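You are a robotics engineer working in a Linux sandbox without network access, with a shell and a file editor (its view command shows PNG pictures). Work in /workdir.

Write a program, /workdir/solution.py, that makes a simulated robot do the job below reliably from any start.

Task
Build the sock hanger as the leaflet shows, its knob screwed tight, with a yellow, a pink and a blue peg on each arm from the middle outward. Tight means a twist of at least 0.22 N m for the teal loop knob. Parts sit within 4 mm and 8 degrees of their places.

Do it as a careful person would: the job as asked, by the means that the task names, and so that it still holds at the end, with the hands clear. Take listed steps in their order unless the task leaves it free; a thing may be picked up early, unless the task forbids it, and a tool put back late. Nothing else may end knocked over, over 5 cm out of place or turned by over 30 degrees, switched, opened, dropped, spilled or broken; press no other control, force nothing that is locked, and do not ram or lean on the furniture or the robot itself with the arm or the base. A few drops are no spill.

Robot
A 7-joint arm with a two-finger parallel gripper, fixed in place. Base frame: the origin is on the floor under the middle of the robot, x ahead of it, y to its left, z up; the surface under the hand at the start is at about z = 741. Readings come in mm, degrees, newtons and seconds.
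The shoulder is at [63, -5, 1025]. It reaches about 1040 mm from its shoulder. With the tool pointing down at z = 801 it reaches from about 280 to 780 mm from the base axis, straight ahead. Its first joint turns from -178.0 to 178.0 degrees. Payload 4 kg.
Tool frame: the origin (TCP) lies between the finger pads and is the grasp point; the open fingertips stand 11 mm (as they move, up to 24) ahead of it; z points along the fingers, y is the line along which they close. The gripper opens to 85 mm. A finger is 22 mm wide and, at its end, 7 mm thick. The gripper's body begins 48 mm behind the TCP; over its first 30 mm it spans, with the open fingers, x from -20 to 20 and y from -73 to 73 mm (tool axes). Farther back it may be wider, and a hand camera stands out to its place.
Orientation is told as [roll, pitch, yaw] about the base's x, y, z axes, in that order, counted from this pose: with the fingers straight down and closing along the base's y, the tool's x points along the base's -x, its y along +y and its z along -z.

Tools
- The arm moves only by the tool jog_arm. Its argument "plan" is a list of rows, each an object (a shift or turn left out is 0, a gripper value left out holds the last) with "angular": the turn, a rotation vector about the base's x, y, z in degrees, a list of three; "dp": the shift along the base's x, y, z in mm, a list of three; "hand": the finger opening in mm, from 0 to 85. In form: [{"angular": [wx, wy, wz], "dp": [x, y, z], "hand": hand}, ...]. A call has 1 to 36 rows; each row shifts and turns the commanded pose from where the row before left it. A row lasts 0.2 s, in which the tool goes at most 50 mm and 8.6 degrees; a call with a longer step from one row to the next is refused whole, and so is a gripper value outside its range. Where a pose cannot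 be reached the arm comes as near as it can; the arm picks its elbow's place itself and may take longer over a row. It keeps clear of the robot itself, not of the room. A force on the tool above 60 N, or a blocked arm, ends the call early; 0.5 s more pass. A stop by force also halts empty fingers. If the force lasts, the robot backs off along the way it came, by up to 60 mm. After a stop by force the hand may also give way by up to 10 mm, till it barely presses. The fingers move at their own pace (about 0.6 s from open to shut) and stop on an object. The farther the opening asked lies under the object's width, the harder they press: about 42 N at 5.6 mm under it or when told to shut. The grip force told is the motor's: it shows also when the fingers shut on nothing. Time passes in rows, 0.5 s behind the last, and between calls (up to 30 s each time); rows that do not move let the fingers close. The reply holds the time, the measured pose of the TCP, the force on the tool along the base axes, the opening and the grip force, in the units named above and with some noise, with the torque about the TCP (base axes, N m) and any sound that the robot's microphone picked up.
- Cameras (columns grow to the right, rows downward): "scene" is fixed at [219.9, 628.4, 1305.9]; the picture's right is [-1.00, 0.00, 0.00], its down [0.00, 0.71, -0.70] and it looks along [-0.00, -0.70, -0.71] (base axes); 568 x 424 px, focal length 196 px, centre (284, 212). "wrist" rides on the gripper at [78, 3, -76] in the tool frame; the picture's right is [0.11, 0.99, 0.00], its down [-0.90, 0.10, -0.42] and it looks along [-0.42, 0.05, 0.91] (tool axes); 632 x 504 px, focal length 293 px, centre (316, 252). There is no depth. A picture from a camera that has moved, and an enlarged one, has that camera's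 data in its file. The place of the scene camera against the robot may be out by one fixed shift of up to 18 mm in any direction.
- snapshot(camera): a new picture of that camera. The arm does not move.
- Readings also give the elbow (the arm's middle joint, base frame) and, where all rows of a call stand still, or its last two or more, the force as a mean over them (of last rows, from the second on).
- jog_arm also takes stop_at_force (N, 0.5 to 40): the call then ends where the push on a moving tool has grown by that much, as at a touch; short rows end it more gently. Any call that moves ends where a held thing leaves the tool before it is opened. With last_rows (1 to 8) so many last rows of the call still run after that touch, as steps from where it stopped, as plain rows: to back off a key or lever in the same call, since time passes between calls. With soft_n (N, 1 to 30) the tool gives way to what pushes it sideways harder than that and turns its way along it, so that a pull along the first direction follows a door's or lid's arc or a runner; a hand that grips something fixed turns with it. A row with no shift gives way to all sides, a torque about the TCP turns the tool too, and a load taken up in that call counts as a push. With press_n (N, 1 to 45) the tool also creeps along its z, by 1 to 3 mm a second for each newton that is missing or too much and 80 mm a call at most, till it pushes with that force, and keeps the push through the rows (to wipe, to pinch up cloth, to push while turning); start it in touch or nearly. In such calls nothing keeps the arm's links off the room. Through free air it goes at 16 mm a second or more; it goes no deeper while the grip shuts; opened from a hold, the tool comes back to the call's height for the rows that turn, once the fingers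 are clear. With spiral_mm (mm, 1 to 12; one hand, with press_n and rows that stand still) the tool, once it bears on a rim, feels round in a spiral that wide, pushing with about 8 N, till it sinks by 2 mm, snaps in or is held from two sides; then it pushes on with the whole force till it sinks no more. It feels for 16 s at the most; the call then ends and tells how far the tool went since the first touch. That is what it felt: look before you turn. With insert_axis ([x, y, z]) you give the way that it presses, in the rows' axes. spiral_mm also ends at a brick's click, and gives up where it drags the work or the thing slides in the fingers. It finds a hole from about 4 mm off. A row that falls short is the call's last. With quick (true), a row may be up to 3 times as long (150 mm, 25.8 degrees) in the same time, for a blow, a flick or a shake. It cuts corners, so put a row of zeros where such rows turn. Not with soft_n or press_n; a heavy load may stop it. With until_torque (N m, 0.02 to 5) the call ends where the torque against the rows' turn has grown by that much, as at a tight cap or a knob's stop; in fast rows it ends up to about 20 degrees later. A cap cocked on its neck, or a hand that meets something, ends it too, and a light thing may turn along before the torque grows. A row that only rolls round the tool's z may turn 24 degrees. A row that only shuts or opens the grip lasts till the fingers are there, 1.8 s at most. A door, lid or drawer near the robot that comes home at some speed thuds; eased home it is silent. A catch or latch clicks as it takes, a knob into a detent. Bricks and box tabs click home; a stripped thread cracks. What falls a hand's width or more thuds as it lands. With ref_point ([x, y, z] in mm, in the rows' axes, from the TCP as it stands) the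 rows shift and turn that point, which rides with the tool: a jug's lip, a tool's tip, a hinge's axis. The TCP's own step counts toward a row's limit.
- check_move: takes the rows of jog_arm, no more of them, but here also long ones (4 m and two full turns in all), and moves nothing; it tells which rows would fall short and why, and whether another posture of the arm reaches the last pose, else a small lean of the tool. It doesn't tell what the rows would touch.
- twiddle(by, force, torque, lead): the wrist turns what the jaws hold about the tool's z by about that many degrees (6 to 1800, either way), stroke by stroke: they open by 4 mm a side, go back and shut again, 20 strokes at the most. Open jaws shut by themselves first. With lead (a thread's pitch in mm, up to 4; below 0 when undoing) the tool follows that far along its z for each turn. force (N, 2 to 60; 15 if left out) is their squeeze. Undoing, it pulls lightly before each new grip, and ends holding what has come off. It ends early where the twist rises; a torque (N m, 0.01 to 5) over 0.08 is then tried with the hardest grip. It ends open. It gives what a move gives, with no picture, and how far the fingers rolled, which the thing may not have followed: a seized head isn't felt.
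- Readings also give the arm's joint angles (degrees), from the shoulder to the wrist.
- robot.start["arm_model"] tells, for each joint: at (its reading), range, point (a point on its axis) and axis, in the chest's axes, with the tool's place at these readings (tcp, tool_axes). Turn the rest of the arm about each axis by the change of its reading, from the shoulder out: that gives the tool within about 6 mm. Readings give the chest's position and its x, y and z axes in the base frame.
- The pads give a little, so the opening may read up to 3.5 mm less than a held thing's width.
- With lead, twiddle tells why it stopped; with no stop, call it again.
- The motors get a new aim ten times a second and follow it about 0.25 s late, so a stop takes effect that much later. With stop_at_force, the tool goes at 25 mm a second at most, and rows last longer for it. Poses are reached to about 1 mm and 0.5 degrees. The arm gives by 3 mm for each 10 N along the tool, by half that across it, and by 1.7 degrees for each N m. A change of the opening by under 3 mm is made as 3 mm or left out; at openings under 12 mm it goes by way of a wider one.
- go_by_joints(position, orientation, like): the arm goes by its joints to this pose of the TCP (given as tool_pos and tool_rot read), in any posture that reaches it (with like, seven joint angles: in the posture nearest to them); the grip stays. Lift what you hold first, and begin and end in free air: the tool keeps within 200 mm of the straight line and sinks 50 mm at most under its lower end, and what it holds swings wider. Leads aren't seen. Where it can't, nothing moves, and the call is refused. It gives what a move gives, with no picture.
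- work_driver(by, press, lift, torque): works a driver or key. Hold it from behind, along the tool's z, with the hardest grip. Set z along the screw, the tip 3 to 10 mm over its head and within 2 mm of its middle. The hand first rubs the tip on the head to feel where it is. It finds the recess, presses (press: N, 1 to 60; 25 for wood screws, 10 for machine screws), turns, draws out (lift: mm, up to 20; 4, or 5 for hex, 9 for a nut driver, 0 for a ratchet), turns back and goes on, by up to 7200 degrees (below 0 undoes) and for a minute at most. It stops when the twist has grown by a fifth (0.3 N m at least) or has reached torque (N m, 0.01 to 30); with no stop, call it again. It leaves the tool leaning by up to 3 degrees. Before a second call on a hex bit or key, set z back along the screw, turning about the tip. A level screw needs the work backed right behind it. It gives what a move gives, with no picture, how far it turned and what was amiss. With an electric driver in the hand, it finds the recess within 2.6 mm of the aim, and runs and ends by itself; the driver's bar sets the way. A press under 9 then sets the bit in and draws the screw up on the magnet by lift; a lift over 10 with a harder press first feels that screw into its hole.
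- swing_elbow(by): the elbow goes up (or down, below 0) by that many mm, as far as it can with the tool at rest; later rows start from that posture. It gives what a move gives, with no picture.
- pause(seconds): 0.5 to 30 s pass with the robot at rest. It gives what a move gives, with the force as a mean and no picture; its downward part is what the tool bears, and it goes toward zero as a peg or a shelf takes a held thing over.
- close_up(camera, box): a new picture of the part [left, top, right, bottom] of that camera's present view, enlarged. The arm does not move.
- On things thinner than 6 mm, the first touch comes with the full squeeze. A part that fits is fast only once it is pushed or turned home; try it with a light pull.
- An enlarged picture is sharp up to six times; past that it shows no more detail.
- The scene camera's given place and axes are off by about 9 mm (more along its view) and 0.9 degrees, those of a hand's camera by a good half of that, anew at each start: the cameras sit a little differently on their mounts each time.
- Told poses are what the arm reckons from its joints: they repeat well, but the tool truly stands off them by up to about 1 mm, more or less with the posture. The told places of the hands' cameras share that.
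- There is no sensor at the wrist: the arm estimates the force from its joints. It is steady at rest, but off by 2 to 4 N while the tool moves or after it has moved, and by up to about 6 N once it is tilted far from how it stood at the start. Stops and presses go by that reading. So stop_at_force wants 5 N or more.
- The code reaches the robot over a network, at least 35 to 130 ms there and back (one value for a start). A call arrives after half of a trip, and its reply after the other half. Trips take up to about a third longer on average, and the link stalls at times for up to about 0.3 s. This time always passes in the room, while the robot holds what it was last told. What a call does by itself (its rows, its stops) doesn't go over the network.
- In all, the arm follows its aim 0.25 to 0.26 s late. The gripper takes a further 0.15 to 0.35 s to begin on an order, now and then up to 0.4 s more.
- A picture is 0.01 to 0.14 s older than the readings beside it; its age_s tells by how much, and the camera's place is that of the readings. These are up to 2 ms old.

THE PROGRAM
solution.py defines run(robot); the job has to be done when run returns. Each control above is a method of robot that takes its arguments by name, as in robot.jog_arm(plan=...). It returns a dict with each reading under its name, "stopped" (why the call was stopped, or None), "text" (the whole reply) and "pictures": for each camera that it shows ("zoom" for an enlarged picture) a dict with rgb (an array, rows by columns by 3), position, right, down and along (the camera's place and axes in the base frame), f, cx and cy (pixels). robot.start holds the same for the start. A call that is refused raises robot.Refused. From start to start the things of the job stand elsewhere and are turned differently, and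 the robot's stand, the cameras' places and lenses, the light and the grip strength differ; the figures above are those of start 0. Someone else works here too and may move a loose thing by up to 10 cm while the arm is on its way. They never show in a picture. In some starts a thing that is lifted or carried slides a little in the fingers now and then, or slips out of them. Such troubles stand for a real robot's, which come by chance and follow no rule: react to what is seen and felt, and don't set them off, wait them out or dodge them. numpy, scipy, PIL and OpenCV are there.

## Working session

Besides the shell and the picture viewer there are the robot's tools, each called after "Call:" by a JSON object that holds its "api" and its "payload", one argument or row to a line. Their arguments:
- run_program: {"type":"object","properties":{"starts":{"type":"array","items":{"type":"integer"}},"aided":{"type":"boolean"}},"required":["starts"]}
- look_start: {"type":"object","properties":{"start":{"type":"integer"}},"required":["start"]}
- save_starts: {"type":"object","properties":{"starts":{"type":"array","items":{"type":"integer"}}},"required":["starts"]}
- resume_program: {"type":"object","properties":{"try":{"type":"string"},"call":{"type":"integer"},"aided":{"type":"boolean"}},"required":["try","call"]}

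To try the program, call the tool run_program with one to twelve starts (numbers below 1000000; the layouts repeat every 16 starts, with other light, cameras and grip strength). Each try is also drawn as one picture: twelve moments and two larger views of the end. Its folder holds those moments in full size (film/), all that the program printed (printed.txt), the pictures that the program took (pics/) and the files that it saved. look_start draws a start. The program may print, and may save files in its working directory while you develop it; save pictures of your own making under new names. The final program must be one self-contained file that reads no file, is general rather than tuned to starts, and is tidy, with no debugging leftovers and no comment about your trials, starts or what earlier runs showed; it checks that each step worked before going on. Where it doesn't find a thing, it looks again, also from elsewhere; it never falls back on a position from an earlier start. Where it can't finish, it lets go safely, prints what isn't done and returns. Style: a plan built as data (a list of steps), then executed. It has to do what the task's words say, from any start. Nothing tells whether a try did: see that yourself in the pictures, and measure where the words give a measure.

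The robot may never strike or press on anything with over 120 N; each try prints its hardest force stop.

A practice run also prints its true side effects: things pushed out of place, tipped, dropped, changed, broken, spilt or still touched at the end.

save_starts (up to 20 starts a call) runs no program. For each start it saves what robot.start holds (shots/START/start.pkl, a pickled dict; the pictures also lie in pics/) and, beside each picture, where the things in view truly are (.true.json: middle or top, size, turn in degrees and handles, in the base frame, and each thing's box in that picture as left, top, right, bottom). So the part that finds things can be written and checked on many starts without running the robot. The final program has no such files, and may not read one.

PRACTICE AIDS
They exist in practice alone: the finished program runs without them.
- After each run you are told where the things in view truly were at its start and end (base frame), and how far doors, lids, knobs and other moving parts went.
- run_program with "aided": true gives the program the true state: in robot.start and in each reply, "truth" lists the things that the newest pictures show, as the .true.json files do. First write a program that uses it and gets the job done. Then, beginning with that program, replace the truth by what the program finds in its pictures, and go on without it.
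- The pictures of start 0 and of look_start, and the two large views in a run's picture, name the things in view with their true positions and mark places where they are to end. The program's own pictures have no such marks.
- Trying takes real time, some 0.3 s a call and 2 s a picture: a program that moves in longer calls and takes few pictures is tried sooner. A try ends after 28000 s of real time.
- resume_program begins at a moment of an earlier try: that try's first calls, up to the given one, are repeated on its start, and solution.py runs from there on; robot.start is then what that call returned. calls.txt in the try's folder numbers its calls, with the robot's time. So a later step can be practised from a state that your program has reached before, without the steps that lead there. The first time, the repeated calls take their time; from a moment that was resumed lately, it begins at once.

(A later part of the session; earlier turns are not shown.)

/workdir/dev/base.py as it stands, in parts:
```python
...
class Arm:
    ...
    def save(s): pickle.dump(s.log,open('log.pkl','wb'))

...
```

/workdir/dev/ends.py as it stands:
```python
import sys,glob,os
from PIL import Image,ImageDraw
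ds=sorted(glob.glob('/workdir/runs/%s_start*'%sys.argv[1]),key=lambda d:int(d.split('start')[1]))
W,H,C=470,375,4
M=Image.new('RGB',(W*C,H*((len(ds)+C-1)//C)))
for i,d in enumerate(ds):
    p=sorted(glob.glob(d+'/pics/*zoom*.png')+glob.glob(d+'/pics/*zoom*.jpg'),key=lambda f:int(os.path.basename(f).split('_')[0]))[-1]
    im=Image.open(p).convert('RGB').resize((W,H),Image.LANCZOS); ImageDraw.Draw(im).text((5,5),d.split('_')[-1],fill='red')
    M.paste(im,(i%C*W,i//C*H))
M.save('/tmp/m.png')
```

View /workdir/runs/042_start132/film.png

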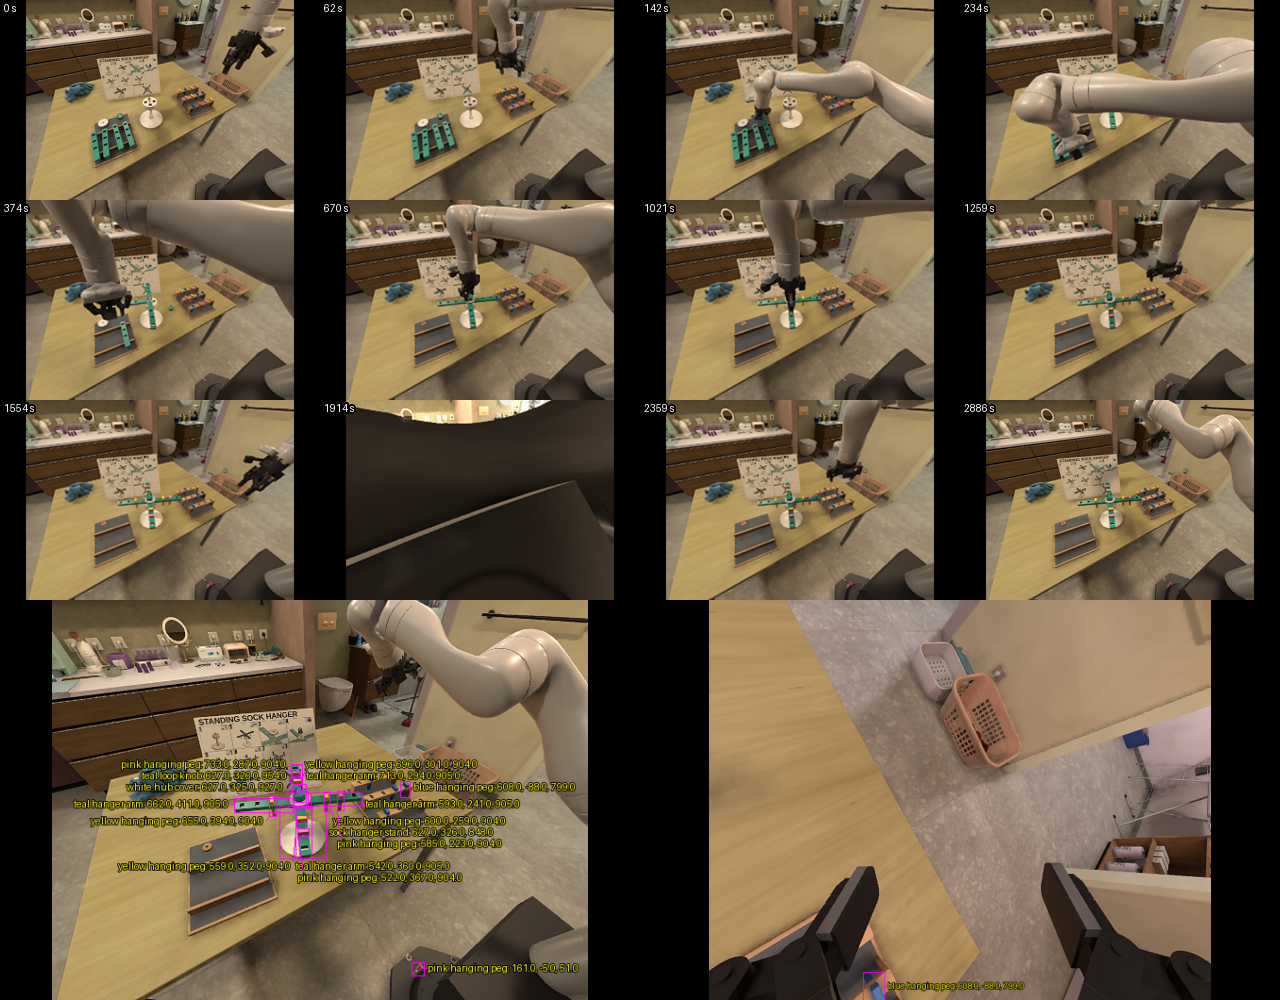

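View /workdir/runs/042_start145/film.png

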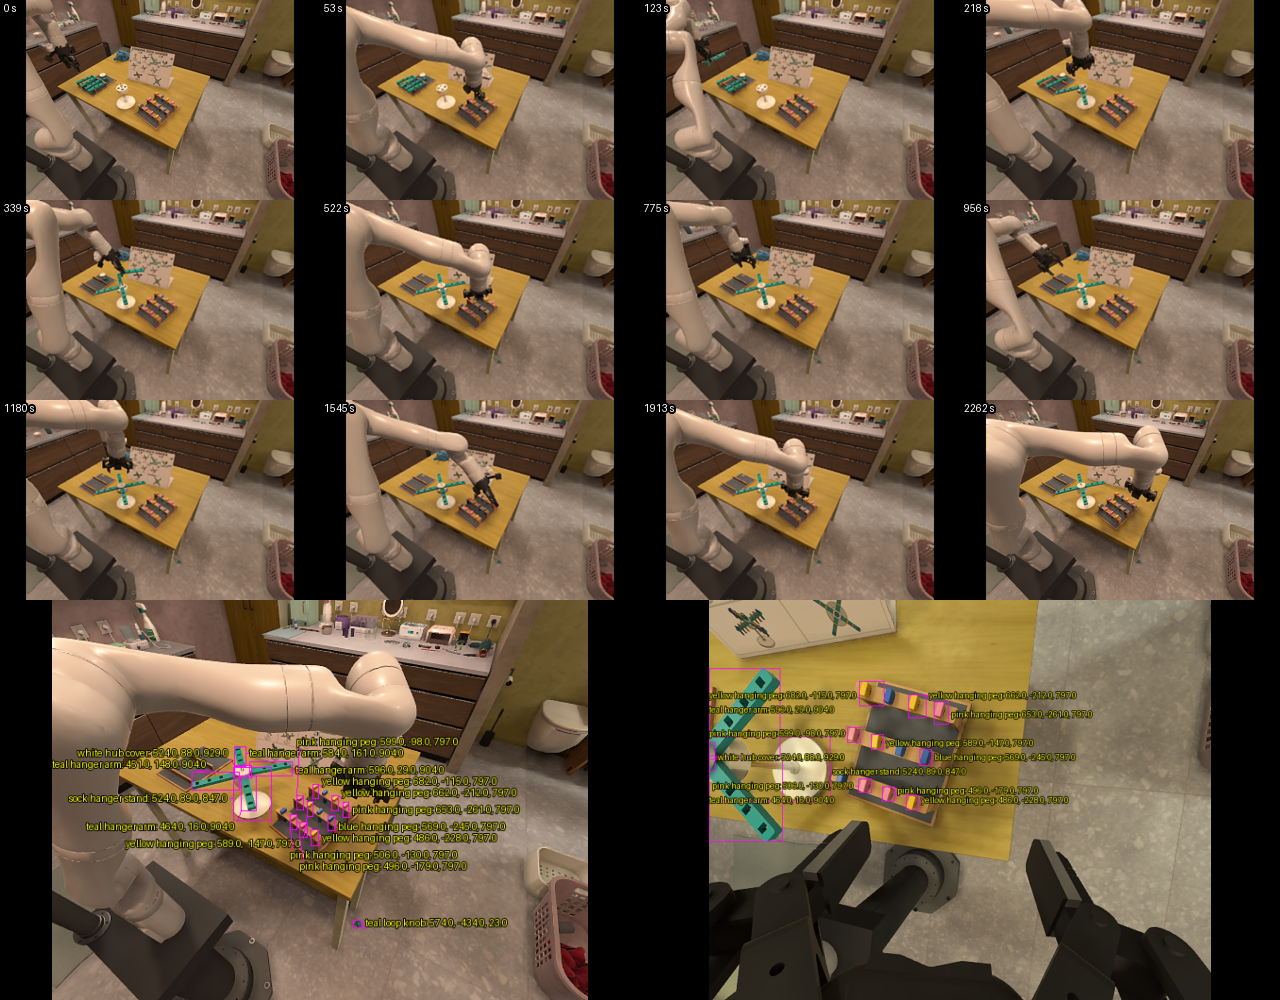

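```bash
cd /workdir && python3 dev/ends.py 042
```

```text
(no output)
```

View /tmp/m.png

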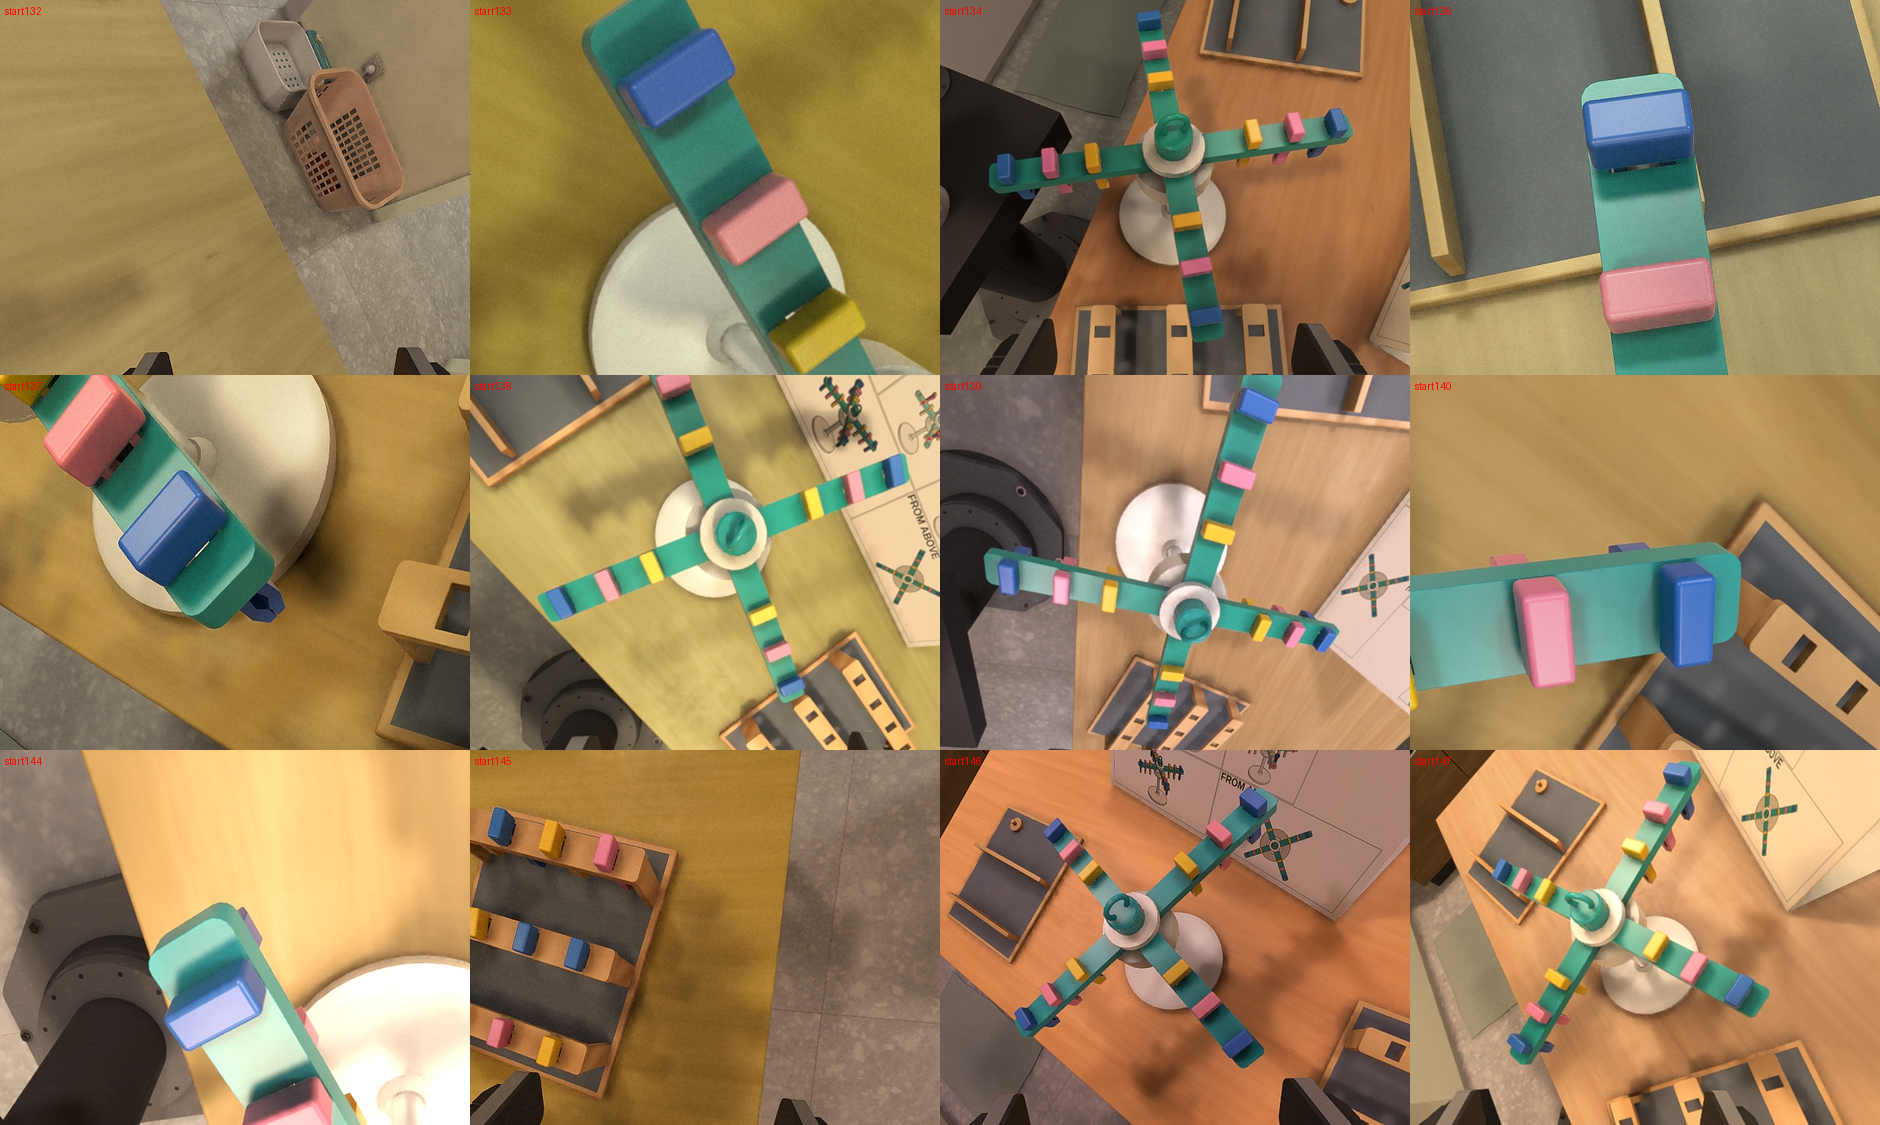

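```bash
cd /workdir && ls runs | tail -15 && ls runs/042_start133 && ls runs/042_start133/film && md5sum solution.py && wc -l solution.py && for s in 133 136 137 140 144; do echo == $s; tail -n 12 runs/042_start$s/printed.txt; done
```

```text
040_start131
040_start135
041_start123
042_start132
042_start133
042_start134
042_start136
042_start137
042_start138
042_start139
042_start140
042_start144
042_start145
042_start146
042_start147
calls.txt
film
film.png
pics
printed.txt
solution.py
00_0s.png
01_51s.png
02_95s.png
03_158s.png
04_229s.png
05_320s.png
06_399s.png
07_590s.png
08_895s.png
09_1105s.png
10_1292s.png
11_1499s.png
ef06491c79dca02b7a0ab0c63fcfac0f  solution.py
2619 solution.py
== 133
Trying again to set the four arms into the hub, as the arm slipped out of the fingers.
The hanger is built.
== 136
Trying again to set the knob on the stud, as the fingers met something on their way to the knob.
Trying again to hang a pink peg in each middle slot, as the pink peg slipped out of the fingers.
The hanger is built.
== 137
Trying again to set the four arms into the hub, as the arm slipped out of the fingers.
Trying again to hang a blue peg in each outer slot, as the blue peg slipped out of the fingers.
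The hanger is built.
== 140
Trying again to clear the ground under the hanger, as the stand has been moved.
The hanger is built.
== 144
The hanger is built.
```

View /workdir/runs/042_start133/film.png

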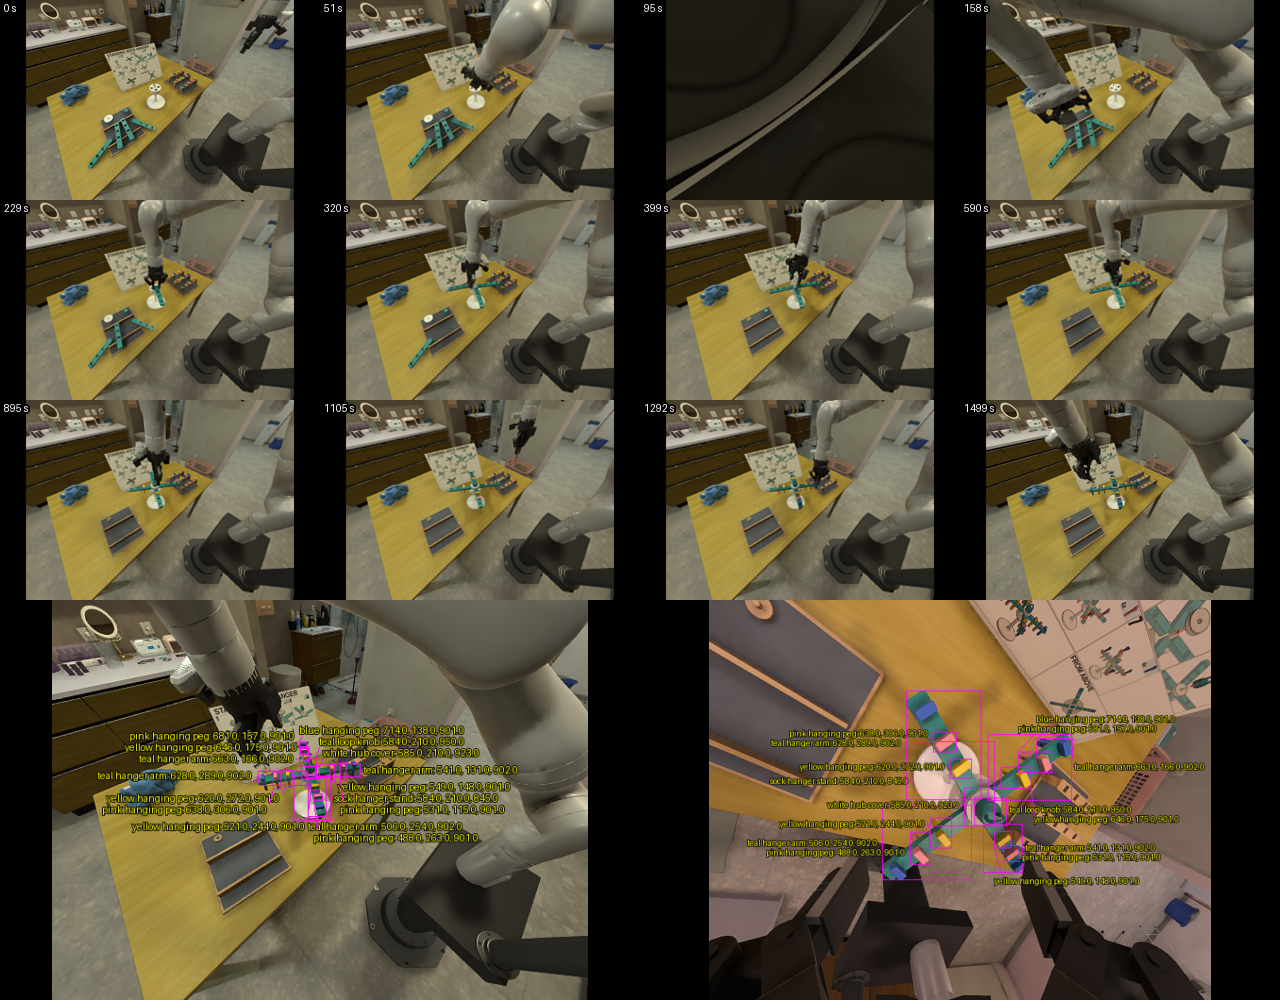

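```bash
cd /workdir && cmp solution.py runs/042_start133/solution.py && echo same && python3 -c "
from PIL import Image
for s in (133,136,137,140,144):
    print(s, Image.open(f'runs/042_start{s}/film.png').size)
"
```

```text
same
133 (1280, 1000)
136 (1280, 1000)
137 (1280, 1000)
140 (1280, 1000)
144 (1280, 1000)
```

```bash
cd /workdir && python3 -c "
from PIL import Image
m=Image.new('RGB',(1500,1200))
for i,s in enumerate((136,137,140,144)):
    im=Image.open(f'runs/042_start{s}/film.png').crop((709,600,1211,1000)).resize((750,600),Image.LANCZOS)
    m.paste(im,((i%2)*750,(i//2)*600))
m.save('/tmp/m2.png')
"
```

```text
(no output)
```

View /tmp/m2.png

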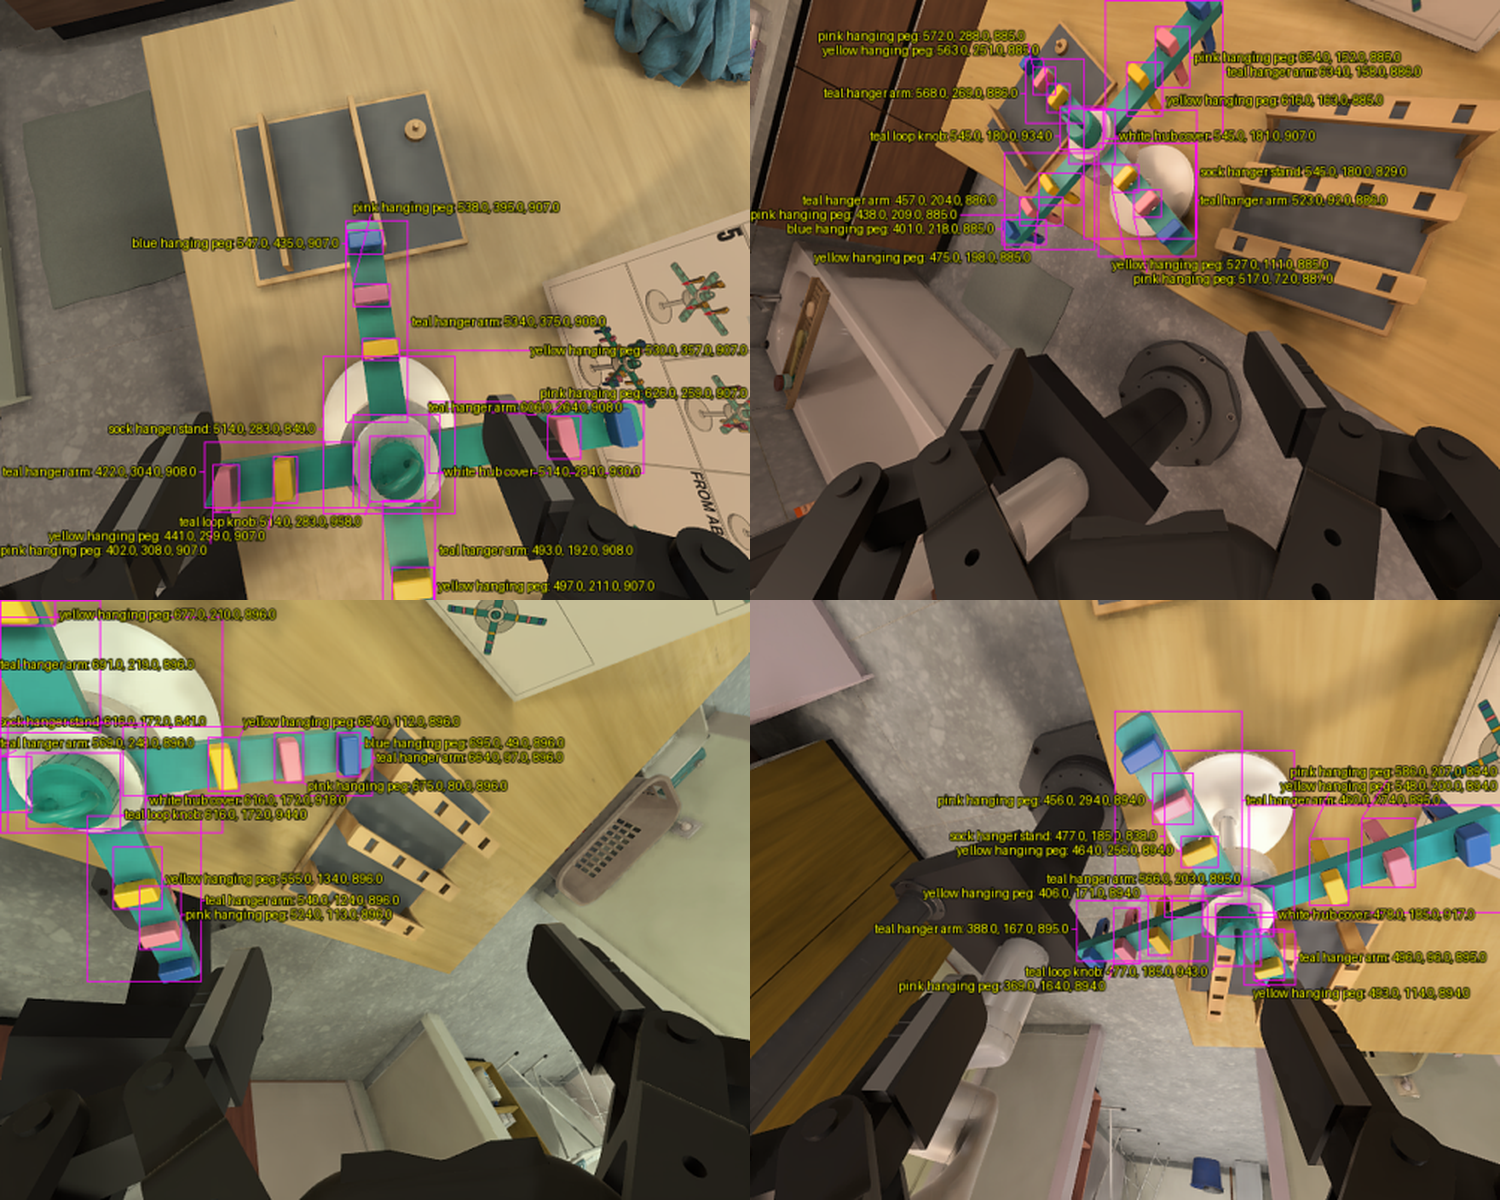

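```bash
cd /workdir && python3 -c "
from PIL import Image
import glob
m=Image.new('RGB',(1600,600))
for i,s in enumerate((136,140)):
    f=sorted(glob.glob(f'runs/042_start{s}/film/*.png'))[-1]
    im=Image.open(f); print(f, im.size)
    w,h=im.size
    im=im.crop((int(w*.25),int(h*.2),int(w*.75),int(h*.7))).resize((800,600),Image.LANCZOS)
    m.paste(im,(i*800,0))
m.save('/tmp/m3.png')
"; grep -nE "open\(|pickle|imwrite|\.save\(|truth|import " solution.py
```

```text
runs/042_start136/film/11_1379s.png (640, 400)
runs/042_start140/film/11_1566s.png (640, 400)
7:import contextlib
8:import copy
9:import functools
10:import itertools
11:from dataclasses import dataclass, field
13:import cv2
14:import numpy as np
15:from scipy.optimize import least_squares
16:from scipy.spatial import ConvexHull
17:from scipy.spatial.distance import cdist
18:from scipy.spatial.transform import Rotation
```

View /tmp/m3.png

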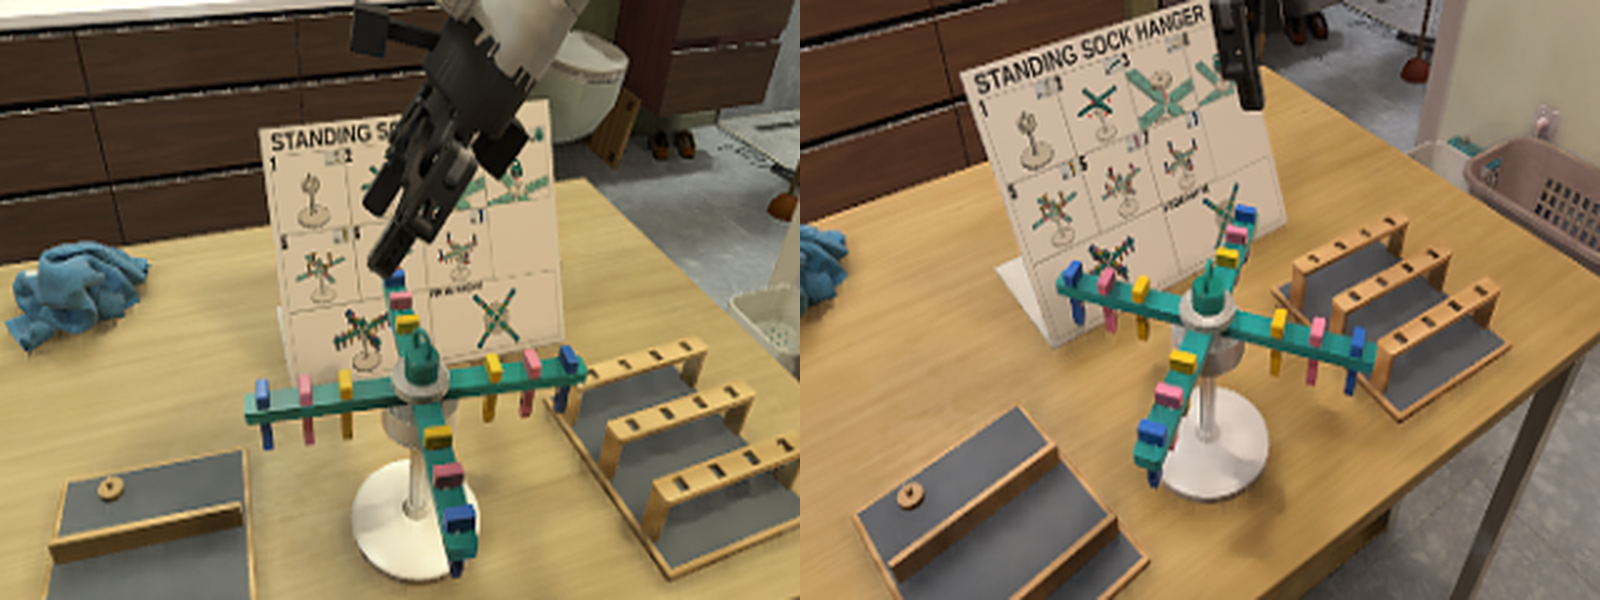

